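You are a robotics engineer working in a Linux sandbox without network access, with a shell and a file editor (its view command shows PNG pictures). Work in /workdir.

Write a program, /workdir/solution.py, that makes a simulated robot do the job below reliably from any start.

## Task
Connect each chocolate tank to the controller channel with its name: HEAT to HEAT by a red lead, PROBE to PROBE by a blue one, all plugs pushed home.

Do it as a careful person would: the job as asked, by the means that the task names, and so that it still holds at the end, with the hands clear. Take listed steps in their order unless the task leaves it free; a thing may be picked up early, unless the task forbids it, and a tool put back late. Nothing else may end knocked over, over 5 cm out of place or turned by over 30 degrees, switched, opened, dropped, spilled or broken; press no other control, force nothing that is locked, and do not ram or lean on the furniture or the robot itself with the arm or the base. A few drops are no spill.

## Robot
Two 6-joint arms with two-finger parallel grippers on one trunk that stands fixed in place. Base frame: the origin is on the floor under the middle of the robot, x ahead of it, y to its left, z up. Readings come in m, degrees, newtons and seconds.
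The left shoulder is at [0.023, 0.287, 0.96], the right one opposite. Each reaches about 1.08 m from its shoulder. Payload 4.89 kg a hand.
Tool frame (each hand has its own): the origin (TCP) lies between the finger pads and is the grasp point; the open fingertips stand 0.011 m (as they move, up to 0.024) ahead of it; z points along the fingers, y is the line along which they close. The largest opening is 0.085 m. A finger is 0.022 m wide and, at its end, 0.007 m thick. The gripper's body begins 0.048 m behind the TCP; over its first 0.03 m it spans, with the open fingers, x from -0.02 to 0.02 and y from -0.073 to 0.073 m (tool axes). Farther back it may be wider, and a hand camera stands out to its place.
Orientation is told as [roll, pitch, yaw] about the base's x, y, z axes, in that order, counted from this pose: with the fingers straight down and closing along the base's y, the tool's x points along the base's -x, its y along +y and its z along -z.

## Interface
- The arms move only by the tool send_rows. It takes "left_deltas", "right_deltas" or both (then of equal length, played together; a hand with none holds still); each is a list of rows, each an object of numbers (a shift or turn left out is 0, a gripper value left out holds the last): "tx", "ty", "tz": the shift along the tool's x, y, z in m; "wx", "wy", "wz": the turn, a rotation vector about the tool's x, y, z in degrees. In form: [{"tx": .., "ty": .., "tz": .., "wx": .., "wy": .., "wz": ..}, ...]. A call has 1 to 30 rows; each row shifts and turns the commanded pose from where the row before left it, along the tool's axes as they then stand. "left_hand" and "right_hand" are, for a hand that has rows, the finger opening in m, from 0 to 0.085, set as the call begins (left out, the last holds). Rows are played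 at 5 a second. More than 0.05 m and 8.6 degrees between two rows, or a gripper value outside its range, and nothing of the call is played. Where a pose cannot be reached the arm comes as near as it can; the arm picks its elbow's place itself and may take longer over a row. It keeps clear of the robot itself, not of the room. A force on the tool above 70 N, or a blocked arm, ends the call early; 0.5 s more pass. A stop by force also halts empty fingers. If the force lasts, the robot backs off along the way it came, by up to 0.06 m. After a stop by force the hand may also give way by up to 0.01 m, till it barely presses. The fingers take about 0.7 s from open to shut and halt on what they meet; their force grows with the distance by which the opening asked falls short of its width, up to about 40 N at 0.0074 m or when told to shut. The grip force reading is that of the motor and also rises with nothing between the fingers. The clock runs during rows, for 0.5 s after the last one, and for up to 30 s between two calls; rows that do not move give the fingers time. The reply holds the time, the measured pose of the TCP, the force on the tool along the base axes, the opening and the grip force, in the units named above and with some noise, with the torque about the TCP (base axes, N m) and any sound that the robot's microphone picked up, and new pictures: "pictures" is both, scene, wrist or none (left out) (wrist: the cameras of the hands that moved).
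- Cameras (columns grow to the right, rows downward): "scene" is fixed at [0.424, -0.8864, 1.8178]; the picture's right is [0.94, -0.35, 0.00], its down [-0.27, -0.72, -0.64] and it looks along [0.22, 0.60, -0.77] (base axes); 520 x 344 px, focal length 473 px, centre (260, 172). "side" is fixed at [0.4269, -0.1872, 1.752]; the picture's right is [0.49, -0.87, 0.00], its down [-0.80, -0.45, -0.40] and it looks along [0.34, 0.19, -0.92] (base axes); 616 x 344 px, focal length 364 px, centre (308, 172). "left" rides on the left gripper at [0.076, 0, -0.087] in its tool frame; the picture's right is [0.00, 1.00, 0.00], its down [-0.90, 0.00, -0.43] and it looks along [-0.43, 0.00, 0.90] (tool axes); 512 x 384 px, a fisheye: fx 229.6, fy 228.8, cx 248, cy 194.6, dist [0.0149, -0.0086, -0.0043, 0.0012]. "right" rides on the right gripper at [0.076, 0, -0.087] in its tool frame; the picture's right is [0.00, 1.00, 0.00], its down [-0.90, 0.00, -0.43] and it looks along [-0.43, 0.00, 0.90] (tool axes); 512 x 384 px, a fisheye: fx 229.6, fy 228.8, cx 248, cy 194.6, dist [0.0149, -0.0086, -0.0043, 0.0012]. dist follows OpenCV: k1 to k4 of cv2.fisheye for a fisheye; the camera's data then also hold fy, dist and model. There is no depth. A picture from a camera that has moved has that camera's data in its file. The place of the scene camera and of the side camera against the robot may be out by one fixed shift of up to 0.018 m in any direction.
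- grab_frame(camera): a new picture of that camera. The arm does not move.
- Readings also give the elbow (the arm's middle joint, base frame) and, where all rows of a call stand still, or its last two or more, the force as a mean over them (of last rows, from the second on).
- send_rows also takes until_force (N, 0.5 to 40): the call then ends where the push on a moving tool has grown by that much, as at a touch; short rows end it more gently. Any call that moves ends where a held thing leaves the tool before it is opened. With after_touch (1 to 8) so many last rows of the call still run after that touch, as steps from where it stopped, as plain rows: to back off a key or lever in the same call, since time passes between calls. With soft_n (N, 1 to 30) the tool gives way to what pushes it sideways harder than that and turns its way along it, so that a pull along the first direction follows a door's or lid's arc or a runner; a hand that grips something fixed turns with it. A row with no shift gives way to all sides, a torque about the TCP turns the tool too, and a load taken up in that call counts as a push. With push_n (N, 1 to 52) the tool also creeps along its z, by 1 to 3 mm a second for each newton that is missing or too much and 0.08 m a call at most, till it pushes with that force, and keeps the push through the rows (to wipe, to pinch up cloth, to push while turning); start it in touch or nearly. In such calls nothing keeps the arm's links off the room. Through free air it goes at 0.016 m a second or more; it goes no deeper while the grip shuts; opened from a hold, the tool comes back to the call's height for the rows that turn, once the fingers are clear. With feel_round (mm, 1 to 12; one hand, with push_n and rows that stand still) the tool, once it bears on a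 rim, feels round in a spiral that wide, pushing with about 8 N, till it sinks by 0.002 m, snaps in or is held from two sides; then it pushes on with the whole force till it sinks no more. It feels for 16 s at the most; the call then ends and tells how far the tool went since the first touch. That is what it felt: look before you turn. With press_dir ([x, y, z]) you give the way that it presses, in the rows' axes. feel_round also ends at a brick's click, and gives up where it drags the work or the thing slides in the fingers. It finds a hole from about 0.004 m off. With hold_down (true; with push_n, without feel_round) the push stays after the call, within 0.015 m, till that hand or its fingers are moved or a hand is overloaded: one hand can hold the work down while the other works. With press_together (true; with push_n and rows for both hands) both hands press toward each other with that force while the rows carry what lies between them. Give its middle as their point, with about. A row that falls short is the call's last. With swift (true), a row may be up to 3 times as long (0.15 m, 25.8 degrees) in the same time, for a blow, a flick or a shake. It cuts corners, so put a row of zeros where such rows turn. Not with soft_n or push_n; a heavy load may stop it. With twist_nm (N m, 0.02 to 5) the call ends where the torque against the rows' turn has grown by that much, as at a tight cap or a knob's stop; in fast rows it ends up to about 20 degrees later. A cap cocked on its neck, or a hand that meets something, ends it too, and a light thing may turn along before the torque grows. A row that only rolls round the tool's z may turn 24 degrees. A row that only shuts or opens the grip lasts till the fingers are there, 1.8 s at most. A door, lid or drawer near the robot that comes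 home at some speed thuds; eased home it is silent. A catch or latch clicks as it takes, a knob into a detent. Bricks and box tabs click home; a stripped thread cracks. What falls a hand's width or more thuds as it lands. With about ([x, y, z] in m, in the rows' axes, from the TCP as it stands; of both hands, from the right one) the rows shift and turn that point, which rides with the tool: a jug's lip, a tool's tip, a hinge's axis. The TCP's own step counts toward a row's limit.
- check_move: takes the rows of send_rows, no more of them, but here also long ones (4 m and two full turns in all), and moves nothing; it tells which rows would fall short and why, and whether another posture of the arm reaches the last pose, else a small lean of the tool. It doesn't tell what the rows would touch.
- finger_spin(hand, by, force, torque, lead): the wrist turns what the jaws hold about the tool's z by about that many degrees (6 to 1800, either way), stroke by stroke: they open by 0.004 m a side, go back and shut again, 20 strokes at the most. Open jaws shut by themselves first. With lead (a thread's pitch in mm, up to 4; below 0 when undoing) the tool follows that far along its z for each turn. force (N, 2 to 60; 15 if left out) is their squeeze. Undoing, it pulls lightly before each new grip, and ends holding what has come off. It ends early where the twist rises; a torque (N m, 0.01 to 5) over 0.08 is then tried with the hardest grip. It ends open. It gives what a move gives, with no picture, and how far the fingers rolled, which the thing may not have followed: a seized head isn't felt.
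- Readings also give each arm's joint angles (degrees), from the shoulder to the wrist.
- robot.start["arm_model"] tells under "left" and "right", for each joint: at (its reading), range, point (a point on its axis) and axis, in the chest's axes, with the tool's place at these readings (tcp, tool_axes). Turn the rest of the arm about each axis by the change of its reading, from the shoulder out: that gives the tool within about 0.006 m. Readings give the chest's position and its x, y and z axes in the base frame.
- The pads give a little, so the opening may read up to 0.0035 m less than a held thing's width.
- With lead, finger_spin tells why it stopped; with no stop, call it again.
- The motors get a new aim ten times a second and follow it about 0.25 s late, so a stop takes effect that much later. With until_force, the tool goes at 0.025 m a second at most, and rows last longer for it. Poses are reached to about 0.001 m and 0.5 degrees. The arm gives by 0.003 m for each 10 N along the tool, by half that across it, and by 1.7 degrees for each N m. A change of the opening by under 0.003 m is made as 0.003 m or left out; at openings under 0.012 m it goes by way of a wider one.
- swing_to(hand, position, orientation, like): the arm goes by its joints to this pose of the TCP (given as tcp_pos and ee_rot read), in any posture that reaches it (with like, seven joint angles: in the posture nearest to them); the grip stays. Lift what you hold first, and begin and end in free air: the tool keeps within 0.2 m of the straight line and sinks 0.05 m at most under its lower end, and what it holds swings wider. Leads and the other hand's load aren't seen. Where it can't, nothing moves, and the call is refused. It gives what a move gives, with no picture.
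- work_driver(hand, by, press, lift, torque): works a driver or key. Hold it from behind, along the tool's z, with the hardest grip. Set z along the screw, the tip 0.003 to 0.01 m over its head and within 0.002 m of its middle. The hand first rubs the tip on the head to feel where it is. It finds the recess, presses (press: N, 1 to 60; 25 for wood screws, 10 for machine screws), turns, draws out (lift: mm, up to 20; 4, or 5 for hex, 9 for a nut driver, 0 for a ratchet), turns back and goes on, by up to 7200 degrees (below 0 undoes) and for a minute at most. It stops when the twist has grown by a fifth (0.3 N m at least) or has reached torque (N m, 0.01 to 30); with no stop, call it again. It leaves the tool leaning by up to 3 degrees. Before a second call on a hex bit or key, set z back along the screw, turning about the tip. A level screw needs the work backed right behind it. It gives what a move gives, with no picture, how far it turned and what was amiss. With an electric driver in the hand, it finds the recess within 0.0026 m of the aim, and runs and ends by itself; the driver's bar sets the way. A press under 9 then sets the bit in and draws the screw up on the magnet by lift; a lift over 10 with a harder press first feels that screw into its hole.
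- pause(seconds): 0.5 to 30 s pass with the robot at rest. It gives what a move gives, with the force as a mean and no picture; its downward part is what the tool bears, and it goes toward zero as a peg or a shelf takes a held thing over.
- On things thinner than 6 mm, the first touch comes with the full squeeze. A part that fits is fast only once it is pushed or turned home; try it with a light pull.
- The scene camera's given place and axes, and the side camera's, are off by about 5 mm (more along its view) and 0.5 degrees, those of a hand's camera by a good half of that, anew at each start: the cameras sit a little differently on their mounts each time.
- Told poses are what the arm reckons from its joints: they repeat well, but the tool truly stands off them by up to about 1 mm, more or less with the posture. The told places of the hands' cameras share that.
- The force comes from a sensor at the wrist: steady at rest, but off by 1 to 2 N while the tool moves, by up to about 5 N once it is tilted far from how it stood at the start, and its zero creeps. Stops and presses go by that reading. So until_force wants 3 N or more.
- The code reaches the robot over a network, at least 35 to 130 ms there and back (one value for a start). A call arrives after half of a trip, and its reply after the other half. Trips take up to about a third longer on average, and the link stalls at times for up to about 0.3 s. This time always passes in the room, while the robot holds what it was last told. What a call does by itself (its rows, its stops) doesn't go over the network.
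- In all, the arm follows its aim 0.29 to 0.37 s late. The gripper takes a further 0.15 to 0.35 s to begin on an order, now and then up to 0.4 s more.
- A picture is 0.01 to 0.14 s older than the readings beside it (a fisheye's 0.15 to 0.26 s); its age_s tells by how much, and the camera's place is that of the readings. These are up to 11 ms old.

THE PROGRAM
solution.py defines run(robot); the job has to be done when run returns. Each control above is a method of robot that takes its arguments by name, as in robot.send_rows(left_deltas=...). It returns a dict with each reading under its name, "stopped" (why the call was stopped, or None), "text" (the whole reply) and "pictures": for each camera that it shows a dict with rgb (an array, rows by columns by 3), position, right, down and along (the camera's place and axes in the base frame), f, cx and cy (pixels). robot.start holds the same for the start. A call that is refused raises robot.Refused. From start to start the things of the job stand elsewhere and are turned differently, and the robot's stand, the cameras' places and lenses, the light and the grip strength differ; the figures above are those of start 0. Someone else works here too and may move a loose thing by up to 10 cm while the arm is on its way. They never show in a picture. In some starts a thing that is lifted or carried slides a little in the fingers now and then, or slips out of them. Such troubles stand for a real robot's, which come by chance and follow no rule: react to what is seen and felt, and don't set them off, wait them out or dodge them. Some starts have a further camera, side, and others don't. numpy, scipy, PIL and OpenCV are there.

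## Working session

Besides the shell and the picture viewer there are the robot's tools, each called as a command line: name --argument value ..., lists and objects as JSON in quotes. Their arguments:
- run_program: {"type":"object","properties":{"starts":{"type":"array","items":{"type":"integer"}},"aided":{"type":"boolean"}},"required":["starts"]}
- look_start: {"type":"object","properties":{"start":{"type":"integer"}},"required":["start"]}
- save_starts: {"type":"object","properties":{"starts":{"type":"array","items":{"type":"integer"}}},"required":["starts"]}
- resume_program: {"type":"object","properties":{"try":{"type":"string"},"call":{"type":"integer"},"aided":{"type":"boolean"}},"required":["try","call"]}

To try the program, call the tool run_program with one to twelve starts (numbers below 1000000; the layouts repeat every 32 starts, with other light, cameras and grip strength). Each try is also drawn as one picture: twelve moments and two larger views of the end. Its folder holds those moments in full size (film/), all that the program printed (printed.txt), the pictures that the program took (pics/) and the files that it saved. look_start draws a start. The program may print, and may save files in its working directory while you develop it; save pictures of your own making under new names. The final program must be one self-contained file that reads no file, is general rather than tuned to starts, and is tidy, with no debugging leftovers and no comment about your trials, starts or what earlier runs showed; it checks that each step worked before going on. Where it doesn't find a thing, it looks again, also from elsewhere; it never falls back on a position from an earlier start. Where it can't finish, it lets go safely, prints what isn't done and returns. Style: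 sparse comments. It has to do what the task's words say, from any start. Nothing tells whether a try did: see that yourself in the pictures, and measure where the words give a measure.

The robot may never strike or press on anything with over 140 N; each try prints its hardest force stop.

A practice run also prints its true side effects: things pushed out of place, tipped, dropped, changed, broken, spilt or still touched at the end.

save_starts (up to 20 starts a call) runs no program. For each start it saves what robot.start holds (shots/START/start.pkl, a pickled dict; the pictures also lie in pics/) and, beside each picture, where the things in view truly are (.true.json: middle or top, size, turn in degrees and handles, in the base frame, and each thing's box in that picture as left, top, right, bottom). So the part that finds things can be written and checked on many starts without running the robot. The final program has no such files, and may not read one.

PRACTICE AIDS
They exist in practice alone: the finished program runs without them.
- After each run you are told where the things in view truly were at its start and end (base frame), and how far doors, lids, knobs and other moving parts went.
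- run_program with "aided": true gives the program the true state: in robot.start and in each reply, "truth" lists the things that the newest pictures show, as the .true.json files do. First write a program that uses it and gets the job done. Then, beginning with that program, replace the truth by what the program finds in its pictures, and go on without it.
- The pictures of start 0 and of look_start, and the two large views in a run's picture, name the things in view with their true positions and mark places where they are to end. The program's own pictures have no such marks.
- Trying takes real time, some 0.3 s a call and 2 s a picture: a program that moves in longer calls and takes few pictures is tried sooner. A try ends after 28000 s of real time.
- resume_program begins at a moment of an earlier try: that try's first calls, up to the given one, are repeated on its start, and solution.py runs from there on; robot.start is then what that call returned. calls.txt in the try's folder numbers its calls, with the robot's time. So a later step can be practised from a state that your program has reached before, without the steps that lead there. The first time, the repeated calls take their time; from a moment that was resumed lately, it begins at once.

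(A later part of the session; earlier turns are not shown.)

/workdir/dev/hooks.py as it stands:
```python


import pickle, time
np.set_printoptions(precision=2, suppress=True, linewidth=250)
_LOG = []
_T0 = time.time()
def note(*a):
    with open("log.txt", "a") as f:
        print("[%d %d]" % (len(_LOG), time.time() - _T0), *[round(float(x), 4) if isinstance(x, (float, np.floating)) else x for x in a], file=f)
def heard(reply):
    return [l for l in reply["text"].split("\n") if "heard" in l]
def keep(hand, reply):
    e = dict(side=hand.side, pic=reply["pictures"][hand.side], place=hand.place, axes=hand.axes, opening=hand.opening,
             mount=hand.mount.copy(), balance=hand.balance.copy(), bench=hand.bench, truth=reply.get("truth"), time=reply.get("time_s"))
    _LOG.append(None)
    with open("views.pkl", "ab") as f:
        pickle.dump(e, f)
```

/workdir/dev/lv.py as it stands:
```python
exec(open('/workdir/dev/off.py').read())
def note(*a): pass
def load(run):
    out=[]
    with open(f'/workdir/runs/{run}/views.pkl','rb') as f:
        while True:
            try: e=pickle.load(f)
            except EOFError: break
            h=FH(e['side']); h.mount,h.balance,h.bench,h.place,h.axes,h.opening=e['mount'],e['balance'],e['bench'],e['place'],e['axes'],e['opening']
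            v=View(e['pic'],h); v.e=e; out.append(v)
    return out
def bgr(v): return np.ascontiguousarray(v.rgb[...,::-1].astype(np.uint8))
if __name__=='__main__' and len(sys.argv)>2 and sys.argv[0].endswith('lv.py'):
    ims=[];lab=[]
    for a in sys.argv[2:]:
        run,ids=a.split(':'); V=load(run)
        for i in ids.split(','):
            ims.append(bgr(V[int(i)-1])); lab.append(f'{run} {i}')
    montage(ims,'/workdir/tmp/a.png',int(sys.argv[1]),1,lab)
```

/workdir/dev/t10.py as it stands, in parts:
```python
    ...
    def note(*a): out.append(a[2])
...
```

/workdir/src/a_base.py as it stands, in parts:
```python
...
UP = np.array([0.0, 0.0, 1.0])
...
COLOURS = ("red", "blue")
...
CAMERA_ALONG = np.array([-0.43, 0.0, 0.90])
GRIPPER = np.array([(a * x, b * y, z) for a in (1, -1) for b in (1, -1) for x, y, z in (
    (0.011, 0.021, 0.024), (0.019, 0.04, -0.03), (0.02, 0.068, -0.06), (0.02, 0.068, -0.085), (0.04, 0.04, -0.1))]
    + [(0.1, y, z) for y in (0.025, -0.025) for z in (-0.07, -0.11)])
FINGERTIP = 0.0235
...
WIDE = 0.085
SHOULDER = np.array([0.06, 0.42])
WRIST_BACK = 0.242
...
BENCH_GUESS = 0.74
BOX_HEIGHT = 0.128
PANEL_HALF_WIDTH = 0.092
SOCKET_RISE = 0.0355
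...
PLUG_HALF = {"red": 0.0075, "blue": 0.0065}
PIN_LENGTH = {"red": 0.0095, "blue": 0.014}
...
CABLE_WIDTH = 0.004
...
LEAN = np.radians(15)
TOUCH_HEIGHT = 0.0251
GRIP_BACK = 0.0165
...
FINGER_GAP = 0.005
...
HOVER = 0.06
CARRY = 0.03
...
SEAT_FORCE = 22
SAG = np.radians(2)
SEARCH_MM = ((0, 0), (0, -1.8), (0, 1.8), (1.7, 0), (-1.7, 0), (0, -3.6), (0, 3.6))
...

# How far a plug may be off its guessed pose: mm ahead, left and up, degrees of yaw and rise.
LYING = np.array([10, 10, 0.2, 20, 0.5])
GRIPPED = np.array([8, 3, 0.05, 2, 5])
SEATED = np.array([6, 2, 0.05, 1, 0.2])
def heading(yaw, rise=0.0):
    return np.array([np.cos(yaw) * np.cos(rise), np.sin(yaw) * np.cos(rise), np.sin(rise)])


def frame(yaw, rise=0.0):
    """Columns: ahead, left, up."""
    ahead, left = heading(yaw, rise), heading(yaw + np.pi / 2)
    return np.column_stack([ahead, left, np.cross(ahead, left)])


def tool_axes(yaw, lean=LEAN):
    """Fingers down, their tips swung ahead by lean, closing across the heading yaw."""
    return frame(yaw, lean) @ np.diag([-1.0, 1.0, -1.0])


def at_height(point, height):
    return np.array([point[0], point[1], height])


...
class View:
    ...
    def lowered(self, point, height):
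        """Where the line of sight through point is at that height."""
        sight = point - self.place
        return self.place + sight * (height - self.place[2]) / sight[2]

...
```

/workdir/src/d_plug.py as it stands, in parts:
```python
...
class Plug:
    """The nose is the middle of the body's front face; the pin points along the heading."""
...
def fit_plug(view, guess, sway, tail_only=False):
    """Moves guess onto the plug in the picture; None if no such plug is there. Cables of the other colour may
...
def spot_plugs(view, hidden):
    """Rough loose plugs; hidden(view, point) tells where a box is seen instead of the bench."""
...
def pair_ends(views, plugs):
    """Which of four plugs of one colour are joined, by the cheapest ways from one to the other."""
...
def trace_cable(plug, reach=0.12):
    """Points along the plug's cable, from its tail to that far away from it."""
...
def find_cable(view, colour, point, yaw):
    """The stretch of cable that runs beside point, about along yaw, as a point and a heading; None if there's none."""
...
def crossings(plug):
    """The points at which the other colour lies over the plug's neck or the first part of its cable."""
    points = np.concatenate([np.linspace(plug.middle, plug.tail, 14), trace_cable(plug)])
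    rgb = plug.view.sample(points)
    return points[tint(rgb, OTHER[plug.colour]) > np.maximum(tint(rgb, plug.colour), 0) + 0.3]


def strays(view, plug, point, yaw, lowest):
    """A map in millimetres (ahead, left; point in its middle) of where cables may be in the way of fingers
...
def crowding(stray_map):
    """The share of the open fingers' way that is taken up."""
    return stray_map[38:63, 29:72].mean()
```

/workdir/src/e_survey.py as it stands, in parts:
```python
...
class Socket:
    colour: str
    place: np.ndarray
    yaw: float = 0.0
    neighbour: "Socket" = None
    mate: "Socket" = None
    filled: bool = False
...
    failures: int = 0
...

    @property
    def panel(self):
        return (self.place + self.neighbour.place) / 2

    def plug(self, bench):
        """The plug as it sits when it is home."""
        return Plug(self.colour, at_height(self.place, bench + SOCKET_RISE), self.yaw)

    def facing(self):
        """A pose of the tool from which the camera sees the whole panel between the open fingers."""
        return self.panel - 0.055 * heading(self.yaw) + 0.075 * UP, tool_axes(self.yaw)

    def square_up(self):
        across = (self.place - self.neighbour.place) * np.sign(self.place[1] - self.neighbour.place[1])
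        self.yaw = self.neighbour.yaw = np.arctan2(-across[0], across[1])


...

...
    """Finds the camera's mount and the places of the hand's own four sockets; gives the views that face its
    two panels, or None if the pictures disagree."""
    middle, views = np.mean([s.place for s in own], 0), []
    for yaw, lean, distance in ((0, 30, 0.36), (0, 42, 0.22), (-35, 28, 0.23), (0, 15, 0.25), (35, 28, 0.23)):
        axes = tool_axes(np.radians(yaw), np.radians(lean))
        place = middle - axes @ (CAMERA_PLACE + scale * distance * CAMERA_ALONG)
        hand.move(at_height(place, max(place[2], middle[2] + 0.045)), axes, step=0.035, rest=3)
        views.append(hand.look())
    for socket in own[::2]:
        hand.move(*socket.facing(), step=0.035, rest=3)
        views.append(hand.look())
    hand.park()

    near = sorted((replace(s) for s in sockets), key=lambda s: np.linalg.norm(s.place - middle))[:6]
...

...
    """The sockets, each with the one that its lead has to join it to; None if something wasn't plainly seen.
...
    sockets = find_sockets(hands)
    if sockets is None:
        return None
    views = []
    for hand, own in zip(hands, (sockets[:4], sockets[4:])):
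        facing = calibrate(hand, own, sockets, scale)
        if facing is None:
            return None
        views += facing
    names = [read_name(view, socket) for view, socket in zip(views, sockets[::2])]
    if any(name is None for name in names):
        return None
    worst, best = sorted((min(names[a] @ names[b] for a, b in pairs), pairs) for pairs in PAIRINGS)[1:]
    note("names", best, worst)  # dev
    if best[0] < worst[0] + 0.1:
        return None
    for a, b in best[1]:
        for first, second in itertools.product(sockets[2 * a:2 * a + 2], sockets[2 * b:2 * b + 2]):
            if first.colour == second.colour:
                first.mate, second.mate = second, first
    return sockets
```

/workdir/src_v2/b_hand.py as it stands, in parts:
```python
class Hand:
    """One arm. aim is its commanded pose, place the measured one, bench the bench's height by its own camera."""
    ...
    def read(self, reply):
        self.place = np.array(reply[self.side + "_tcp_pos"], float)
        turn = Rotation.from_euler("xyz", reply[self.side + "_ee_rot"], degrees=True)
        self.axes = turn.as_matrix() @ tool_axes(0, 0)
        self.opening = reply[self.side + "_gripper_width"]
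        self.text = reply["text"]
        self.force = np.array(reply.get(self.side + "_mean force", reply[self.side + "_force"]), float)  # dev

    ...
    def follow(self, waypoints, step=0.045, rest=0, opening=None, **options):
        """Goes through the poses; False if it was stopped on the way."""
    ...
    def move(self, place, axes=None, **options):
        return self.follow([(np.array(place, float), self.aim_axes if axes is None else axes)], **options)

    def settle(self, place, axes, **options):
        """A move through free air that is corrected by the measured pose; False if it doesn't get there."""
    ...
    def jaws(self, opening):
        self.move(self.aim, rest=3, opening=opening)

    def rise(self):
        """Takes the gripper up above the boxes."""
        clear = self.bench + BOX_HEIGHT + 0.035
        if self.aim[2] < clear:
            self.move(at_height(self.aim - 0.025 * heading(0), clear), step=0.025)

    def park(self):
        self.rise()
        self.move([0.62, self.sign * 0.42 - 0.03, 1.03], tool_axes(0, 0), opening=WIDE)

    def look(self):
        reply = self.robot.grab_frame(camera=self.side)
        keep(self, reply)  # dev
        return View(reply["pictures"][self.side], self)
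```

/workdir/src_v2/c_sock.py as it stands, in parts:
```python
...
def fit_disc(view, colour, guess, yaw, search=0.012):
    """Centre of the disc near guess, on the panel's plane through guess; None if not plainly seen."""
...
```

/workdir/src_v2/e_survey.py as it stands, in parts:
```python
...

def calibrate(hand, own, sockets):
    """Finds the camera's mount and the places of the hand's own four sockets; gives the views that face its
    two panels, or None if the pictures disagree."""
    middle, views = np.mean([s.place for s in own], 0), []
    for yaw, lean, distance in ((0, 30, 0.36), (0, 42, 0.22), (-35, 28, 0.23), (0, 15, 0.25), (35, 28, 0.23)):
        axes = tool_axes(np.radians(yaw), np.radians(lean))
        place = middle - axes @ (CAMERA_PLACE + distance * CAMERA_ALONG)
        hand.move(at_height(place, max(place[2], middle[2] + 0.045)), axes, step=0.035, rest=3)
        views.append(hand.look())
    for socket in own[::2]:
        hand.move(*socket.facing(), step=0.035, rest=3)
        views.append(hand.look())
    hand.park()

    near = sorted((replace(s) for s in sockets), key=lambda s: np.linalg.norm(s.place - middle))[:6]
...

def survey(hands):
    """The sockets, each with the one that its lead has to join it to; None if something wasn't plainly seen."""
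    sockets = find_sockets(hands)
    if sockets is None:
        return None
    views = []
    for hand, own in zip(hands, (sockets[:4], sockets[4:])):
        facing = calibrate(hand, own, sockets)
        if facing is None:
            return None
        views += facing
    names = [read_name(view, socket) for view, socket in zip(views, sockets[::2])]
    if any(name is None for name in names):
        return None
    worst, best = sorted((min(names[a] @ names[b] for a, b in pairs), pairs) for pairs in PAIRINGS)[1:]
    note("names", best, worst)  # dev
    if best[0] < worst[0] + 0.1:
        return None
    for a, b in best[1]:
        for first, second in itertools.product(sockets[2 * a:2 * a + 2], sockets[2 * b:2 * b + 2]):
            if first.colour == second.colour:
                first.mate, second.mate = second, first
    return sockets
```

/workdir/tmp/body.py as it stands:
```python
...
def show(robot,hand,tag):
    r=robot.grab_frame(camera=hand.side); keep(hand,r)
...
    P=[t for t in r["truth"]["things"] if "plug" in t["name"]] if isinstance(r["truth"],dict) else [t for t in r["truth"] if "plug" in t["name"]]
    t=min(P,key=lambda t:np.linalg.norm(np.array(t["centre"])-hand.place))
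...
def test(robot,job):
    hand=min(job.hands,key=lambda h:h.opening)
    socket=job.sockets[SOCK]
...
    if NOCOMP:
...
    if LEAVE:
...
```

```bash
cd /workdir && cat > src/z_job.py <<'E'


@dataclass
class Grip:
    """point is the held plug's middle in the tool's frame; level is the rise that it seems to have when level."""
    colour: str
    point: np.ndarray
    level: float


def grasp_pose(point, yaw, bench):
    """The tool's pose with the fingertips on the bench, on both sides of point."""
    axes = tool_axes(yaw)
    return at_height(point - FINGERTIP * axes[:, 2], bench + TOUCH_HEIGHT), axes


def loose_fit(colour):
    """The opening that leaves a plug free between the fingers."""
    return 2 * (PLUG_HALF[colour] + FINGER_GAP)


def cable_to_come(socket, far_end):
    """Where the first part of a lead will lie once it is in that socket; far_end is its other plug."""
    near_end = socket.plug(BENCH_GUESS)
    knots = np.array([near_end.tail, near_end.back(0.2), far_end.back(0.18), far_end.tail])
    share = np.linspace(0, 0.6, 40)[:, None]
    weights = np.array([1, 3, 3, 1]) * share ** np.arange(4) * (1 - share) ** np.arange(3, -1, -1)
    return np.concatenate([np.linspace(near_end.nose, knots[0], 6), weights @ knots])


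def nearness(points, plugs, near, far):
    """For each plug 1 if one of the points is within near of it, falling to 0 at far; summed."""
    gaps = (np.linalg.norm((points - plug.middle)[:, :2], axis=1).min(initial=far) for plug in plugs)
    return sum(min((far - gap) / (far - near), 1) for gap in gaps)


class Job:
    def __init__(self, hands, sockets):
        self.hands, self.sockets = hands, sockets
        self.sides = list(zip(hands, (sockets[:4], sockets[4:])))
        self.lane = min(s.place[0] for s in sockets) - 0.08

    def in_lane(self, place, spare=0.0):
        """The place, drawn back to where the gripper is free of the boxes however it is turned."""
        return np.minimum(place, [self.lane - spare, np.inf, np.inf])

    def in_box(self, points, margin):
        for socket in self.sockets[::2]:
            ahead, left, up = ((points - socket.panel) @ frame(socket.yaw)).T
            low = up < BOX_HEIGHT - SOCKET_RISE + margin
            if np.any(low & (ahead > -margin) & (np.abs(left) < PANEL_HALF_WIDTH + margin)):
                return True
        return False

    def hidden(self, view, point):
        """Whether a box or a seated plug stands between the camera and that point of the bench."""
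        sight = np.linspace(point, view.place, 150)
        seated = (s.plug(view.hand.bench).middle for s in self.sockets if s.filled)
        return self.in_box(sight, 0.004) or any(np.linalg.norm(sight - p, axis=1).min() < 0.012 for p in seated)

    def fits(self, point, yaw):
        place, axes = grasp_pose(point, yaw, self.hands[0].bench)
        return not self.in_box(place + GRIPPER @ axes.T, 0.004)

    def free_yaw(self, point, yaw):
        """The heading nearest to yaw at which the gripper keeps off the boxes, or None."""
        turns = np.radians([0, 10, -10, 20, -20, 30, -30]) * -np.copysign(1, yaw)
        return next((yaw + turn for turn in turns if self.fits(point, yaw + turn)), None)

    def work_with(self, *plugs):
        """The hand that reaches the plugs more easily; the other makes room."""
        poses = [grasp_pose(plug.middle, plug.yaw, BENCH_GUESS) for plug in plugs]
        wrists = np.array([place - WRIST_BACK * axes[:, 2] for place, axes in poses])[:, :2]
        worker, idle = sorted(self.hands, key=lambda h: np.linalg.norm(wrists - SHOULDER * [1, h.sign], axis=1).max())
        idle.park()
        return worker

    def overviews(self, shift):
        views = []
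        for hand, own in self.sides:
            station = np.mean([s.place for s in own], 0) + [-0.15, 0.07 * hand.sign, 0.22]
            hand.move(station + shift * [1, hand.sign, 1], tool_axes(0, 0), opening=WIDE, rest=3)
            views.append(hand.look())
        return views

    def find_plugs(self, views):
        """The loose plugs, the plainest first."""
        fits = (fit_plug(view, guess, LYING) for view in views for guess in spot_plugs(view, self.hidden))
        kept = []
        for plug in sorted(filter(None, fits), key=lambda p: -p.likeness):
            if all(p.colour != plug.colour or np.linalg.norm(p.middle - plug.middle) > 0.012 for p in kept):
                kept.append(plug)
        return kept

    def assign(self, colour, plugs, views):
        """(plug, its socket, the lead's other plug) for the loose plugs of a colour; None if their number is off."""
        empty = [s for s in self.sockets if s.colour == colour and not s.filled]
        plugs = [p for p in plugs if p.colour == colour]
        if len(plugs) < len(empty) or any(p.likeness > 0.72 for p in plugs[len(empty):]):
            return None
        loose = sorted(plugs[:len(empty)], key=lambda p: -p.nose[1])
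        waiting = {s.mate.plug(self.hands[0].bench): s for s in empty if s.mate.filled}
        ends = loose + list(waiting)
        pairs = pair_ends(views, ends) if len(ends) == 4 else [(0, 1)] if ends else []
        untouched = [s for s in empty if not s.mate.filled and s.place[1] > s.mate.place[1]]
        orders = []
        for first, second in ((ends[a], ends[b]) for a, b in pairs):
            if first in loose and second in waiting:
                orders.append((first, waiting[second], second))
            elif second in loose and untouched:
                socket = untouched.pop(0)
                orders += [(first, socket, second), (second, socket.mate, first)]
        return orders

    def trouble(self, order, orders):
        """Low for a plug that lies free, and whose lead won't lift, sweep or cover the plugs that are still loose."""
        plug, socket, far_end = order
        others = [other for other, _, _ in orders if other not in (plug, far_end)]
        lifting = nearness(crossings(plug), others, 0.06, 0.14)
        sweeping = 0 if socket.mate.filled else nearness(far_end.middle[None], others, 0.05, 0.08)
        covering = nearness(cable_to_come(socket, far_end), others, 0.02, 0.05)
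        crowded = min(crowding(strays(plug.view, plug, plug.middle, plug.yaw, CABLE_WIDTH)) / 0.2, 1)
        cramped = not self.fits(plug.middle, plug.yaw)
        outer = abs(socket.place[1] - np.mean([s.place[1] for s in self.sockets]))
        note("   cost", self.sockets.index(socket), lifting, sweeping, covering, crowded, cramped)  # dev
        return (2.5 * lifting + 0.8 * sweeping + covering + 0.6 * crowded + 0.3 * cramped + 0.5 * socket.failures
                + 0.1 * (outer - socket.mate.filled))

    def hover(self, hand, point, yaw, opening):
        """Takes a picture of that point of the bench from close by."""
        place, axes = grasp_pose(point, yaw, hand.bench)
        hand.follow([(place + (BOX_HEIGHT + 0.02) * UP, axes), (place + HOVER * UP, axes)], step=0.035, rest=3,
                    opening=opening)
        return hand.look()

    def entry(self, plug, point, yaw):
        """Where, from point, shut fingers come down past the cables that hang over it; None if none do."""
        hanging = strays(plug.view, plug, point, yaw, 2 * PLUG_HALF[plug.colour])
        if crowding(hanging) < 0.03:
            return None
        ahead, left = np.mgrid[-36:37:2, -36:37:2].reshape(2, -1)
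        blocked = cv2.blur(hanging.astype(np.float32), (21, 27))[ahead + 50, left + 50]
        cost = blocked + 0.002 * (np.hypot(ahead, left) - 0.5 * np.minimum(ahead, 0))
        offsets = (frame(yaw) @ [ahead[i], left[i], 0] / 1000 for i in np.argsort(cost))
        return next((offset for offset in offsets if self.fits(point + offset, yaw)), None)

    def pinch(self, hand, point, yaw, opening, entry=None):
        """Brings the fingers down on both sides of point and shuts them; False if they don't get down."""
        place, axes = grasp_pose(point, yaw, hand.bench)
        if entry is None:
            hand.move(place + 0.045 * UP, axes, opening=opening)
        else:
            note("ENTRY", entry @ frame(yaw) * 1000)  # dev
            over = place + (2 * PLUG_HALF["red"] + 0.002) * UP
            hand.move(place + entry + HOVER * UP, axes, opening=0.0, rest=3)
            if not hand.follow([(over + entry, axes), (over, axes)], step=0.004, until_force=4):
                note("ENTRY BLOCKED", (hand.place - over) * 1000)  # dev
                return False
            hand.jaws(opening)
        if hand.move(place + 0.004 * UP, step=0.005, until_force=4):
            hand.move(place - 0.005 * UP, step=0.001, until_force=3.5)
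        note("touch", (hand.place - place) * 1000)  # dev
        if hand.place[2] > place[2] + 0.005:
            note("BLOCKED")  # dev
            return False
        hand.move(at_height(place, hand.place[2] + 0.0015), axes)
        hand.jaws(0.0)
        return True

    def let_go(self, hand):
        """Sets down what the hand holds, right below it."""
        hand.move(at_height(hand.aim, hand.bench + TOUCH_HEIGHT + 0.002), step=0.004, until_force=4)
        hand.jaws(CABLE_OPENING)

    def cable_hold(self, plug):
        """A free stretch of the plug's cable, not far from it, as a point and a heading; None if there's none."""
        cable, holds = trace_cable(plug), []
        for k in range(8, len(cable) - 4, 3):
            chord = cable[k - 4] - cable[k + 4]
            along = np.arctan2(chord[1], chord[0])
            if self.free_yaw(cable[k], along) is not None:
                stretch = Plug(plug.colour, cable[k] + 0.03 * heading(along), along)
                holds.append((crowding(strays(plug.view, stretch, cable[k], along, CABLE_WIDTH)) + 0.002 * k, k, along))
        if not holds:
            return None
        note("holds", [(k, round(float(c), 2)) for c, k, _ in holds])  # dev
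        _, k, along = min(holds)
        return cable[k], along

    def free_spot(self, plug, yaw):
        """An empty place on the bench for the plug, a few centimetres from where it is."""
        def clutter(spot):
            near = strays(plug.view, Plug(plug.colour, spot + GRIP_BACK * heading(yaw), yaw), spot, yaw, CABLE_WIDTH)
            return crowding(near) + near.mean() + abs(np.linalg.norm(spot - plug.middle) - 0.055)

        return min((np.array([self.lane - back, plug.nose[1] + aside, plug.nose[2]])
                    for back in (0.0, 0.025, 0.05) for aside in np.arange(-0.06, 0.061, 0.02)), key=clutter)

    def pull_clear(self, hand, plug):
        """Draws a plug that can't be gripped where it lies to a freer place, by its cable."""
        hold = self.cable_hold(plug)
        if hold is not None:
            view = self.hover(hand, hold[0], self.free_yaw(*hold), CABLE_OPENING)
            note("hold", hold[0], np.degrees(hold[1]))  # dev
            hold = find_cable(view, plug.colour, *hold)
        yaw = self.free_yaw(*hold) if hold else None
        note("PULL", hold, yaw)  # dev
        if yaw is None or not self.pinch(hand, hold[0], yaw, CABLE_OPENING):
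            return
        reach = np.linalg.norm(hold[0] - plug.middle)
        place, axes = grasp_pose(self.free_spot(plug, yaw / 2) - reach * heading(yaw / 2), yaw / 2, hand.bench)
        lift = 0.008 * UP
        drawn = hand.aim + lift - 0.025 * heading(yaw)
        hand.follow([(drawn, hand.aim_axes), (place + lift, axes)], step=0.005, until_force=5)
        note("pulled", hand.opening, place, hand.place)  # dev
        self.let_go(hand)

    def held(self, hand, grip):
        """Looks at the gripped plug; None if it has slid too far or another cable lies on it."""
        yaw = np.arctan2(-hand.axes[1, 0], -hand.axes[0, 0])
        middle = hand.place + hand.axes @ grip.point
        plug = fit_plug(hand.look(), Plug(grip.colour, middle + GRIP_BACK * heading(yaw), yaw), GRIPPED)
        note("held", plug and ((plug.middle - middle) @ frame(yaw) * 1000, np.degrees([plug.yaw - yaw, plug.rise - grip.level]), round(float(plug.likeness), 2), round(float(plug.covered), 2)))  # dev
        if plug is None or plug.covered > 0.15:
            return None
        steady = np.linalg.norm(plug.middle - middle) < 0.003 and abs(plug.rise - grip.level) < np.radians(7)
        return plug if steady else None

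    def take(self, hand, plug):
        """Grips the plug and lifts it; gives the grip, or None with nothing held."""
        colour, half = plug.colour, PLUG_HALF[plug.colour]
        view = self.hover(hand, plug.middle, self.free_yaw(plug.middle, plug.yaw), loose_fit(colour))
        plug = fit_plug(view, replace(plug, nose=at_height(plug.nose, hand.bench + half)), LYING)
        yaw = self.free_yaw(plug.middle, plug.yaw) if plug else None
        if yaw is None:
            note("NO PLUG or no room", plug and plug.nose)  # dev
            return None
        point, askew = plug.middle, abs(yaw - plug.yaw)
        note("hover", plug.nose, np.degrees([plug.yaw, askew]), plug.likeness, plug.covered)  # dev
        opening = (2 * half + FINGER_WIDTH * np.sin(askew)) / np.cos(askew) + 2 * FINGER_GAP
        if not self.pinch(hand, point, yaw, opening, self.entry(plug, point, yaw)):
            return None
        plug = None
        if abs(hand.opening - 2 * half) < 0.0015:
            plug = fit_plug(hand.look(), Plug(colour, point + GRIP_BACK * heading(yaw), yaw), GRIPPED)
        if plug is None or abs((plug.middle - point) @ heading(yaw)) > 0.004:
            note("BAD GRIP", hand.opening, plug and plug.nose)  # dev
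            hand.jaws(opening)
            return None
        grip = Grip(colour, (plug.middle - hand.place) @ hand.axes, plug.rise)
        note("grip", hand.opening, grip.point * 1000, np.degrees([plug.yaw - yaw, plug.rise]), plug.likeness, plug.covered)  # dev
        lifted = hand.move(hand.aim + (SOCKET_RISE - half + CARRY) * UP, step=0.005, rest=3, until_force=5)
        if lifted and self.held(hand, grip):
            return grip
        note("BAD LIFT", lifted)  # dev
        self.let_go(hand)
        return None

    def line_up(self, hand, grip, socket):
        """Carries the plug to its socket and looks at both; gives the plug as it sits when it is home, and the
        tool's pose for that, or None."""
        ahead, left, _ = frame(socket.yaw).T
        axes, seated = tool_axes(socket.yaw), socket.plug(hand.bench)
        inward = left * np.sign((socket.neighbour.place - socket.place) @ left)
        gates = [seated.middle - 0.026 * ahead + aside * inward + up * UP - axes @ grip.point
                 for aside, up in ((0.046, CARRY), (0.035, CARRY + 0.03))]
        way = [(self.in_lane(hand.aim), hand.aim_axes), (self.in_lane(gates[0]), axes)]
        for gate in gates:
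            arrived = hand.follow(way + [(gate, axes)], step=0.005, rest=3, until_force=6)
            plug, way = self.held(hand, grip) if arrived else None, []
            if plug is None:
                note("BAD CARRY", arrived)  # dev
                return None
            centre = fit_disc(plug.view, socket.colour, seated.nose, socket.yaw)
            if centre is not None:
                note("socket", (plug.view.lowered(centre, seated.nose[2]) - seated.nose) * 1000)  # dev
                seated.nose = plug.view.lowered(centre, seated.nose[2])
                axes = tool_axes(socket.yaw, LEAN - (plug.rise - grip.level))
                return seated, seated.middle - axes @ ((plug.middle - hand.place) @ hand.axes), axes
            note("NO DISC")  # dev
        return None

    def push(self, hand, seated, gap):
        """Pushes the gripped plug, which is gap short of home, ahead; gives the gap that is left."""
        ahead, start = heading(seated.yaw), hand.aim
        hand.move(start + (gap + 0.012) * ahead, step=0.0015, until_force=SEAT_FORCE)
        note("push", (hand.place - start - gap * ahead) @ frame(seated.yaw) * 1000, hand.force, "snap" in hand.text)  # dev
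        return 0.0 if "snap" in hand.text else gap - (hand.place - start) @ ahead

    def press_home(self, hand, seated, gap):
        """A plug that is left alone halfway in its socket sags a little: grips it so, levels it and pushes."""
        def pose(sag):
            axes = tool_axes(seated.yaw, LEAN + sag)
            return seated.nose - (gap + GRIP_BACK) * heading(seated.yaw, sag) - FULL_HOLD * axes[:, 2], axes

        for _ in range(4):
            if gap < SEATED_GAP or not hand.move(*pose(SAG), step=0.005, until_force=4):
                break
            hand.jaws(0.0)
            gripped = abs(hand.opening - 2 * PLUG_HALF[seated.colour]) < 0.0015
            note("PRESS", gap, hand.opening)  # dev
            if gripped:
                hand.move(*pose(0))
            gap = self.push(hand, seated, gap) if gripped else 0.0
            hand.jaws(loose_fit(seated.colour))

    def insert(self, hand, grip, socket):
        """Puts the held plug in its socket, or else back on the bench; whether it is in."""
        lined_up = self.line_up(hand, grip, socket)
        if lined_up is not None:
            seated, home, axes = lined_up
            ahead, left, _ = frame(socket.yaw).T
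            pin = PIN_LENGTH[socket.colour]
            before = home - (pin + STAND_OFF) * ahead
            hand.move(before + CARRY * UP, axes, step=0.015)
            for aside, up in SEARCH_MM:
                if not hand.settle(before + (aside * left + up * UP) / 1000, axes, step=0.008):
                    break
                gap = self.push(hand, seated, pin + STAND_OFF)
                if gap < 0.65 * pin:
                    hand.jaws(loose_fit(socket.colour))
                    self.press_home(hand, seated, gap)
                    return True
            hand.move(before, axes, step=0.005)
        hand.move(self.in_lane(hand.aim, 0.02), step=0.005, until_force=6)
        self.let_go(hand)
        return False

    def check_panel(self, hand, first):
        """Looks at two sockets from close by, pushes home what stands out and notes what isn't there."""
        place, axes = first.facing()
        hand.move(place + 0.06 * UP, axes)
        unsure = [first, first.neighbour]
        for aside in (0.0, 0.015, -0.015):
            hand.move(place + aside * frame(first.yaw)[:, 1], axes, step=0.02, opening=WIDE, rest=3)
            view = hand.look()
            for socket in unsure:
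                seated = socket.plug(hand.bench)
                plug = fit_plug(view, seated, SEATED, tail_only=True)
                gap = (seated.nose - plug.nose) @ heading(socket.yaw) if plug else 0.0
                socket.filled, socket.home = plug is not None, plug is not None and gap < SEATED_GAP
                note("inspect", self.sockets.index(socket), plug and ((plug.nose - seated.nose) @ frame(socket.yaw) * 1000, round(float(plug.likeness), 2)))  # dev
                if socket.filled and not socket.home:
                    seated.nose = plug.nose + gap * heading(socket.yaw)
                    over = plug.middle - FULL_HOLD * axes[:, 2] + HOVER * UP
                    hand.move(over, axes, step=0.015, opening=loose_fit(socket.colour), rest=3)
                    self.press_home(hand, seated, gap)
                    hand.move(over, axes, step=0.015)
            unsure = [socket for socket in unsure if not socket.home]
            if not unsure:
                break
        hand.rise()

    def inspect(self):
        for (hand, own), idle in zip(self.sides, self.hands[::-1]):
            idle.park()
            for first in own[::2]:
                self.check_panel(hand, first)
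            hand.park()

    def connect_one(self, orders):
        """Works on the most promising plug; whether it is now in its socket."""
        plug, socket, _ = min(orders, key=lambda order: self.trouble(order, orders))
        note("ORDER", self.sockets.index(socket), plug.colour, plug.nose, np.degrees(plug.yaw), socket.failures)  # dev
        hand = self.work_with(plug, socket.plug(BENCH_GUESS))
        stuck = socket.tried is not None and np.linalg.norm(socket.tried - plug.middle) < 0.012
        if stuck or self.free_yaw(plug.middle, plug.yaw) is None:
            self.pull_clear(hand, plug)
            socket.tried = None
        else:
            grip = self.take(hand, plug)
            socket.filled = grip is not None and self.insert(hand, grip, socket)
            socket.tried = plug.middle if grip is None else None
        socket.failures += not socket.filled
        hand.move(hand.aim + 0.03 * UP, step=0.015)
        hand.rise()
        return socket.filled

    def connect(self):
        shifts = itertools.cycle(OVERVIEW_SHIFTS)
        shift, fruitless = next(shifts), 0
        for _ in range(50):
            if all(s.filled for s in self.sockets):
                self.inspect()
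                if all(s.home for s in self.sockets):
                    return
            views = self.overviews(shift)
            plugs = self.find_plugs(views)
            orders = [self.assign(colour, plugs, views) for colour in COLOURS]
            note("plugs", [(p.colour[0], *(p.nose[:2] * 1000).round().astype(int).tolist(), round(np.degrees(p.yaw)), round(float(p.likeness), 2)) for p in plugs], [o and len(o) for o in orders])  # dev
            known = [order for found in orders if found for order in found]
            if known and (None not in orders or fruitless > 1) and self.connect_one(known):
                fruitless = 0
                continue
            shift, fruitless = next(shifts), fruitless + 1
            if None in orders and fruitless % 4 == 2:
                self.inspect()
            if fruitless > 14:
                break
        self.inspect()


def run(robot):
    hands = [Hand(robot, "left"), Hand(robot, "right")]
    for hand in hands:
        hand.park()
    sockets = next(filter(None, (survey(hands, scale) for scale in (1.0, 0.9, 1.12))), None)
    if sockets is None:
        print("Not done: the sockets and their names could not be made out, so no lead is connected.")
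        return
    Job(hands, sockets).connect()
    print("filled", [int(s.filled) for s in sockets], "failures", [s.failures for s in sockets])  # dev
    for number, socket in enumerate(sockets, 1):
        if not socket.home:
            state = "has its plug only partway in" if socket.filled else "is empty"
            print(f"Not done: socket {number} from the left ({socket.colour}) {state}.")
E
python3 - <<'E'
p='/workdir/src/a_base.py'; s=open(p).read()
s=s.replace('FINGERTIP = 0.0235\n','FINGERTIP = 0.0235\nFINGER_WIDTH = 0.022\n')
s=s.replace('FINGER_GAP = 0.005\n','FULL_HOLD = 0.018\nFINGER_GAP = 0.005\nCABLE_OPENING = 0.026\n')
s=s.replace('SEAT_FORCE = 22\n','STAND_OFF = 0.006\nSEATED_GAP = 0.002\nSEAT_FORCE = 22\n')
s=s.replace('(0, -3.6), (0, 3.6))\n','(0, -3.6), (0, 3.6))\nOVERVIEW_SHIFTS = np.array([[0, 0, 0], [0.07, 0.08, 0.03], [-0.03, -0.04, 0.04], [0.05, 0.16, -0.02]])\n')
open(p,'w').write(s)
p='/workdir/src/e_survey.py'; s=open(p).read()
s=s.replace('''    filled: bool = False
    failures: int = 0
''','''    filled: bool = False
    home: bool = False
    failures: int = 0
    tried: np.ndarray = None
''')
s=s.replace('def calibrate(hand, own, sockets):','def calibrate(hand, own, sockets, scale):').replace('CAMERA_PLACE + distance * CAMERA_ALONG','CAMERA_PLACE + scale * distance * CAMERA_ALONG')
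s=s.replace('''def survey(hands):
    """The sockets, each with the one that its lead has to join it to; None if something wasn't plainly seen."""''','''def survey(hands, scale):
    """The sockets, each with the one that its lead has to join it to; None if something wasn't plainly seen.
    scale sets how far off the pictures are taken."""''').replace('calibrate(hand, own, sockets)\n        if','calibrate(hand, own, sockets, scale)\n        if')
open(p,'w').write(s)
E
cat > dev/b2.py <<'E'
def show(robot,hand,tag):
    r=robot.grab_frame(camera=hand.side); keep(hand,r)
    if not r.get("truth"): return
    P=[t for t in r["truth"]["things"] if "plug" in t["name"]] if isinstance(r["truth"],dict) else [t for t in r["truth"] if "plug" in t["name"]]
    t=min(P,key=lambda t:np.linalg.norm(np.array(t["centre"])-hand.place))
    print(tag,t["name"],t["centre"],t.get("tilt"),t.get("yaw"))
def test(robot,job):
    hand=min(job.hands,key=lambda h:h.opening)
    socket=job.sockets[SOCK]
    grip=Grip(socket.colour,np.array(GRIP)/1000,np.radians(LEVEL))
    job.lane=1.0
    if NOCOMP:
        old=job.held
        def held(hand,grip):
            p=old(hand,grip); grip.level=p.rise-np.radians(NOCOMP-1); return p
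        job.held=held
    if LEAVE:
        real=job.press_home; job.press_home=lambda *a:None
    socket.filled=job.insert(hand,grip,socket)
    show(robot,hand,"inserted")
    hand.move(hand.aim+0.03*UP,step=0.015); hand.rise()
    if LEAVE: job.press_home=real
    job.check_panel(hand,socket)
    print(open("log.txt").read())
E
(echo "SOCK=3;GRIP=[0.56,-1.15,20.66];LEVEL=-2.9;NOCOMP=0;LEAVE=0"; cat dev/b2.py) > tmp/body.py; python3 dev/mkres.py 010_start5 tmp/body.py; python3 -c "import solution"
```

```text
(no output)
```

resume_program --try "010_start5" --call 221 --aided true

```text
start 5: the program ran to its end; ended at 516 s after 22 calls; force stops 0; side effects: none; picture: runs/012_start5/film.png
truly, at the start (base frame, m): red lead middle [0.701, 0.107, 0.743]; red plug middle [0.806, 0.177, 0.747], turned -88.0 degrees; red plug middle [0.811, 0.047, 0.747], turned -88.0 degrees; blue lead middle [0.673, -0.097, 0.743]; blue plug middle [0.756, 0.0, 0.746], turned -71.0 degrees; blue plug middle [0.798, -0.123, 0.746], turned -71.0 degrees; red lead middle [0.663, -0.191, 0.744]; red plug middle [0.709, -0.074, 0.747], turned -52.0 degrees; red plug middle [0.788, -0.177, 0.747], turned -53.0 degrees; blue lead middle [0.623, -0.408, 0.743]; blue plug middle [0.731, -0.34, 0.746], turned -88.0 degrees; blue plug middle [0.734, -0.47, 0.746], turned -88.0 degrees
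truly, at the end (base frame, m): red lead middle [0.726, 0.075, 0.751]; red plug middle [0.848, 0.13, 0.776], turned -87.0 degrees; red plug middle [0.81, 0.044, 0.747], turned -63.0 degrees; blue lead middle [0.705, -0.076, 0.752]; blue plug middle [0.756, 0.004, 0.746], turned -90.0 degrees; blue plug middle [0.856, -0.112, 0.776], turned -93.0 degrees; red lead middle [0.748, -0.268, 0.758]; red plug middle [0.851, -0.176, 0.776], turned -93.0 degrees; red plug middle [0.845, -0.366, 0.775], turned -93.0 degrees; blue lead middle [0.747, -0.329, 0.757]; blue plug middle [0.85, -0.232, 0.776], turned -93.0 degrees; blue plug middle [0.843, -0.436, 0.776], turned -93.0 degrees; tempering controller middle [1.043, -0.154, 0.795], turned -93.0 degrees; dark chocolate tank middle [1.04, 0.107, 0.803], turned -87.0 degrees; milk chocolate tank middle [1.033, -0.412, 0.803], turned -93.0 degrees
inserted blue plug [0.856, -0.112, 0.776] 91 -93.0
[1 3] held (array([-0.42, -0.01, -0.07]), array([-0.93,  5.97]), 0.84, 0.0)
[1 3] socket [-1.02  1.54  0.  ]
[1 18] push [-1.89  0.26  1.54] [-0.4  0.   0.6] True
[3 27] inspect 3 (array([-2.12,  1.46,  0.  ]), 0.77)
[3 33] PRESS 0.0021 0.0129
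[3 38] push [-1.37  0.91 -1.53] [-1.4  2.2  0. ] False
[3 41] inspect 2 (array([17.12, -0.26,  0.06]), 0.66)
[4 44] inspect 3 (array([-1.16,  1.35, -0.01]), 0.8)
```

```bash
cd /workdir && python3 - <<'E'
p='/workdir/src/z_job.py'; s=open(p).read()
old=s[s.index("                seated = socket.plug(hand.bench)\n                plug = fit_plug(view, seated, SEATED"):s.index("            unsure = [socket for socket in unsure")]
new='''                seated, gap = socket.plug(hand.bench), socket.gap(view)
                socket.filled, socket.home = gap is not None, gap is not None and gap < SEATED_GAP
                if socket.filled and not socket.home:
                    over = seated.back(gap + GRIP_BACK) - FULL_HOLD * axes[:, 2] + HOVER * UP
                    hand.move(over, axes, step=0.015, opening=loose_fit(socket.colour), rest=3)
                    self.press_home(hand, seated, gap)
                    hand.move(over, axes, step=0.015)
'''
s=s.replace(old,new)
open(p,'w').write(s)
p='/workdir/src/e_survey.py'; s=open(p).read()
s=s.replace('''    def facing(self):''','''    def gap(self, view):
        """How far the plug in this socket is short of home; None if there is no plug in it."""
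        seated = self.plug(view.hand.bench)
        for guess in (0.0, 0.007):
            plug = fit_plug(view, replace(seated, nose=seated.back(guess)), SEATED, tail_only=True)
            note("inspect", round(self.place[1], 3), plug and ((plug.nose - seated.nose) @ frame(self.yaw) * 1000, round(float(plug.likeness), 2)))  # dev
            if plug is not None and plug.likeness > 0.65:
                gap, aside, _ = (seated.nose - plug.nose) @ frame(self.yaw)
                if -0.004 < gap < PIN_LENGTH[self.colour] and abs(aside) < 0.004:
                    return gap
        return None

    def facing(self):''')
open(p,'w').write(s)
E
cat > dev/t11.py <<'E'
exec(open('/workdir/dev/lv.py').read())
import re
from multiprocessing import Pool
def socks(run):
    txt=open(f'/workdir/runs/{run}/log.txt').read(); places=[]
    for side in('left','right'):
        m=list(re.finditer(r'cal %s .*?\[\[(.*?)\]\]'%side,txt,re.S))[-1]
        places+= list(np.array([float(x) for x in re.findall(r'-?\d+\.?\d*',m.group(1))]).reshape(4,3)/1000)
    S=[Socket(COLOURS[i%2],p) for i,p in enumerate(places)]
    for i,s in enumerate(S): s.neighbour=S[i^1]; s.mate=S[i^2]
    for s in S: s.square_up()
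    return S
def one(run):
    V=load(run); S=socks(run); last={v.hand.side:v.hand for v in V}
    out=[]
    for k,i in enumerate((8,9,15,16)):
        v=V[i-1]; v.hand=last[v.hand.side]
        out+=[s.gap(v) for s in S[2*k:2*k+2]]
    full=[s.gap(v) for k,v in enumerate(V[-4:]) for s in S[2*k:2*k+2]]
    return run,out,[g and round(g*1000,1) for g in full]
if __name__=='__main__':
  for r in Pool(8).map(one,sys.argv[1:]): print(*r)
E
python3 dev/t11.py $(cd runs; ls -d 010_*) | sed 's/np.float64//g'
(echo "SOCK=3;GRIP=[0.56,-1.15,20.66];LEVEL=-2.9;NOCOMP=1;LEAVE=0"; cat dev/b2.py) > tmp/body.py; python3 dev/mkres.py 010_start5 tmp/body.py; python3 -c "import solution"
```

```text
010_start10 [None, None, None, None, None, None, None, None] [(-0.4), (-0.2), (0.6), (0.4), (0.1), (0.3), (-0.2), (0.4)]
010_start11 [None, None, None, None, None, None, None, None] [(0.1), (0.1), (0.3), (0.3), (0.2), (0.5), (-0.3), (-0.2)]
010_start12 [None, None, None, None, None, None, None, None] [None, None, (0.9), (0.4), None, (0.2), None, None]
010_start14 [None, None, None, None, None, None, None, None] [(-0.7), (-0.1), (0.2), (0.5), (0.5), (0.2), (-0.3), (-0.0)]
010_start33 [None, None, None, None, None, None, None, None] [(-1.0), (-0.5), (0.2), (0.4), (-0.1), (0.5), (1.3), (0.4)]
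010_start34 [None, None, None, None, None, None, None, None] [(-0.5), (0.6), (-0.4), (0.3), (0.7), (0.8), (-0.5), (-0.1)]
010_start36 [None, None, None, None, None, None, None, None] [(-0.4), (-0.2), (0.7), (1.2), (0.1), (1.0), (-0.2), (-0.2)]
010_start49 [None, None, None, None, None, None, None, None] [(0.2), (0.1), (0.6), (0.5), (-0.1), (-0.0), (-0.1), (0.3)]
010_start5 [None, None, None, None, None, None, None, None] [(-0.3), (-0.3), (0.1), (0.2), (0.0), (0.7), (0.9), (0.0)]
010_start6 [None, None, None, None, None, None, None, None] [None, None, None, None, (0.9), (0.6), None, None]
010_start7 [None, None, None, None, None, None, None, None] [(-0.3), (-0.0), (0.3), (0.3), (-0.0), (0.0), (0.4), (-0.1)]
010_start9 [None, None, None, None, None, None, None, None] [(-0.3), (-0.3), (0.2), (0.3), (0.1), (-0.1), (0.1), (-0.2)]
```

resume_program --try "010_start5" --call 221 --aided true

```text
start 5: the program ran to its end; ended at 512 s after 22 calls; force stops 0; side effects: none; picture: runs/013_start5/film.png
truly, at the start (base frame, m): red lead middle [0.701, 0.107, 0.743]; red plug middle [0.806, 0.177, 0.747], turned -88.0 degrees; red plug middle [0.811, 0.047, 0.747], turned -88.0 degrees; blue lead middle [0.673, -0.097, 0.743]; blue plug middle [0.756, 0.0, 0.746], turned -71.0 degrees; blue plug middle [0.798, -0.123, 0.746], turned -71.0 degrees; red lead middle [0.663, -0.191, 0.744]; red plug middle [0.709, -0.074, 0.747], turned -52.0 degrees; red plug middle [0.788, -0.177, 0.747], turned -53.0 degrees; blue lead middle [0.623, -0.408, 0.743]; blue plug middle [0.731, -0.34, 0.746], turned -88.0 degrees; blue plug middle [0.734, -0.47, 0.746], turned -88.0 degrees
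truly, at the end (base frame, m): red lead middle [0.726, 0.075, 0.751]; red plug middle [0.848, 0.13, 0.776], turned -87.0 degrees; red plug middle [0.81, 0.044, 0.747], turned -63.0 degrees; blue lead middle [0.705, -0.076, 0.751]; blue plug middle [0.756, 0.004, 0.746], turned -91.0 degrees; blue plug middle [0.856, -0.112, 0.776], turned -93.0 degrees; red lead middle [0.748, -0.268, 0.758]; red plug middle [0.851, -0.176, 0.776], turned -93.0 degrees; red plug middle [0.845, -0.366, 0.775], turned -93.0 degrees; blue lead middle [0.747, -0.329, 0.757]; blue plug middle [0.85, -0.232, 0.776], turned -93.0 degrees; blue plug middle [0.843, -0.436, 0.776], turned -93.0 degrees; tempering controller middle [1.043, -0.154, 0.795], turned -93.0 degrees; dark chocolate tank middle [1.04, 0.107, 0.803], turned -87.0 degrees; milk chocolate tank middle [1.033, -0.412, 0.803], turned -93.0 degrees
inserted blue plug [0.856, -0.112, 0.776] 90 -93.0
[1 3] held (array([-0.42, -0.01, -0.07]), array([-0.93,  5.97]), 0.84, 0.0)
[1 3] socket [-1.02  1.54  0.  ]
[1 13] push [-8.27  0.01 -1.01] [-0.6  0.9 -0.6] False
[1 18] PRESS 0.0083 0.0129
[1 24] push [-0.88  0.95  1.58] [-1.6  2.6  1.9] True
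[3 32] inspect -0.115 (array([-1.88,  1.37, -0.  ]), 0.78)
[3 33] inspect -0.059 (array([16.88, -0.25,  0.07]), 0.64)
[3 33] inspect -0.059 None
[4 36] inspect -0.059 (array([16.93, -0.75,  0.05]), 0.65)
[4 36] inspect -0.059 None
[5 39] inspect -0.059 (array([17.29, -0.14,  0.07]), 0.64)
[5 39] inspect -0.059 None
```

```bash
cd /workdir && (echo "SOCK=3;GRIP=[0.56,-1.15,20.66];LEVEL=-2.9;NOCOMP=1;LEAVE=1"; cat dev/b2.py) > tmp/body.py; python3 dev/mkres.py 010_start5 tmp/body.py; python3 -c "import solution"
```

```text
(no output)
```

resume_program --try "010_start5" --call 221 --aided true

```text
start 5: the program ran to its end; ended at 519 s after 24 calls; force stops 0; side effects: none; picture: runs/014_start5/film.png
truly, at the start (base frame, m): red lead middle [0.701, 0.107, 0.743]; red plug middle [0.806, 0.177, 0.747], turned -88.0 degrees; red plug middle [0.811, 0.047, 0.747], turned -88.0 degrees; blue lead middle [0.673, -0.097, 0.743]; blue plug middle [0.756, 0.0, 0.746], turned -71.0 degrees; blue plug middle [0.798, -0.123, 0.746], turned -71.0 degrees; red lead middle [0.663, -0.191, 0.744]; red plug middle [0.709, -0.074, 0.747], turned -52.0 degrees; red plug middle [0.788, -0.177, 0.747], turned -53.0 degrees; blue lead middle [0.623, -0.408, 0.743]; blue plug middle [0.731, -0.34, 0.746], turned -88.0 degrees; blue plug middle [0.734, -0.47, 0.746], turned -88.0 degrees
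truly, at the end (base frame, m): red lead middle [0.726, 0.075, 0.751]; red plug middle [0.848, 0.13, 0.776], turned -87.0 degrees; red plug middle [0.81, 0.044, 0.747], turned -63.0 degrees; blue lead middle [0.705, -0.076, 0.751]; blue plug middle [0.756, 0.004, 0.746], turned -91.0 degrees; blue plug middle [0.856, -0.112, 0.776], turned -93.0 degrees; red lead middle [0.748, -0.268, 0.758]; red plug middle [0.851, -0.176, 0.776], turned -93.0 degrees; red plug middle [0.845, -0.366, 0.775], turned -93.0 degrees; blue lead middle [0.747, -0.329, 0.757]; blue plug middle [0.85, -0.232, 0.776], turned -93.0 degrees; blue plug middle [0.843, -0.436, 0.776], turned -93.0 degrees; tempering controller middle [1.043, -0.154, 0.795], turned -93.0 degrees; dark chocolate tank middle [1.04, 0.107, 0.803], turned -87.0 degrees; milk chocolate tank middle [1.033, -0.412, 0.803], turned -93.0 degrees
inserted blue plug [0.85, -0.112, 0.775] 92 -93.0
[1 3] held (array([-0.45, -0.01, -0.07]), array([-0.94,  5.93]), 0.84, 0.0)
[1 3] socket [-1.01  1.54  0.  ]
[1 14] push [-8.41  0.01 -1.01] [ 0.1  1.  -0.8] False
[3 21] inspect -0.115 (array([-9.73,  1.32,  0.01]), 0.77)
[3 27] PRESS 0.0097 0.0133
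[3 34] push [-2.06  2.23  1.68] [-2.2  1.3  1.7] True
[3 38] inspect -0.059 (array([17.09, -0.25,  0.07]), 0.64)
[3 38] inspect -0.059 None
[4 41] inspect -0.115 (array([-1.62,  1.38, -0.  ]), 0.78)
[4 41] inspect -0.059 (array([16.57,  0.58,  0.03]), 0.65)
[4 42] inspect -0.059 None
[5 46] inspect -0.059 (array([17.17,  0.12,  0.09]), 0.64)
[5 46] inspect -0.059 None
```

```bash
cd /workdir && cat > dev/b3.py <<'E'
def test(robot,job):
    job.connect()
    print("filled", [int(s.home) for s in job.sockets], "failures", [s.failures for s in job.sockets])
E
python3 dev/mkres.py 010_start12 dev/b3.py 11110111; python3 -c "import solution"
```

```text
(no output)
```

resume_program --try "010_start12" --call 255

```text
start 12: the program ran to its end; ended at 814 s after 125 calls; force stops 0; side effects: none; picture: runs/015_start12/film.png
truly, at the start (base frame, m): red lead middle [0.691, 0.34, 0.743]; red plug middle [0.814, 0.363, 0.747], turned -111.0 degrees; red plug middle [0.768, 0.241, 0.747], turned -111.0 degrees; blue lead middle [0.7, -0.054, 0.743]; blue plug middle [0.809, 0.011, 0.746], turned -90.0 degrees; blue plug middle [0.81, -0.119, 0.746], turned -90.0 degrees; red lead middle [0.68, -0.125, 0.744]; red plug middle [0.791, -0.076, 0.747], turned -100.0 degrees; red plug middle [0.782, -0.207, 0.747], turned -98.0 degrees; blue lead middle [0.661, -0.357, 0.743]; blue plug middle [0.741, -0.257, 0.746], turned -69.0 degrees; blue plug middle [0.787, -0.379, 0.746], turned -69.0 degrees
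truly, at the end (base frame, m): red lead middle [0.756, 0.145, 0.759]; red plug middle [0.85, 0.257, 0.776], turned -81.0 degrees; red plug middle [0.858, 0.042, 0.776], turned -99.0 degrees; blue lead middle [0.757, 0.086, 0.758]; blue plug middle [0.862, 0.188, 0.776], turned -82.0 degrees; blue plug middle [0.856, -0.016, 0.776], turned -96.0 degrees; red lead middle [0.759, -0.18, 0.76]; red plug middle [0.847, -0.079, 0.776], turned -95.0 degrees; red plug middle [0.864, -0.28, 0.776], turned -91.0 degrees; blue lead middle [0.758, -0.243, 0.758]; blue plug middle [0.843, -0.135, 0.776], turned -96.0 degrees; blue plug middle [0.866, -0.35, 0.776], turned -90.0 degrees
filled [1, 1, 1, 1, 1, 1, 1, 1] failures [0, 0, 0, 0, 7, 0, 0, 0]
```

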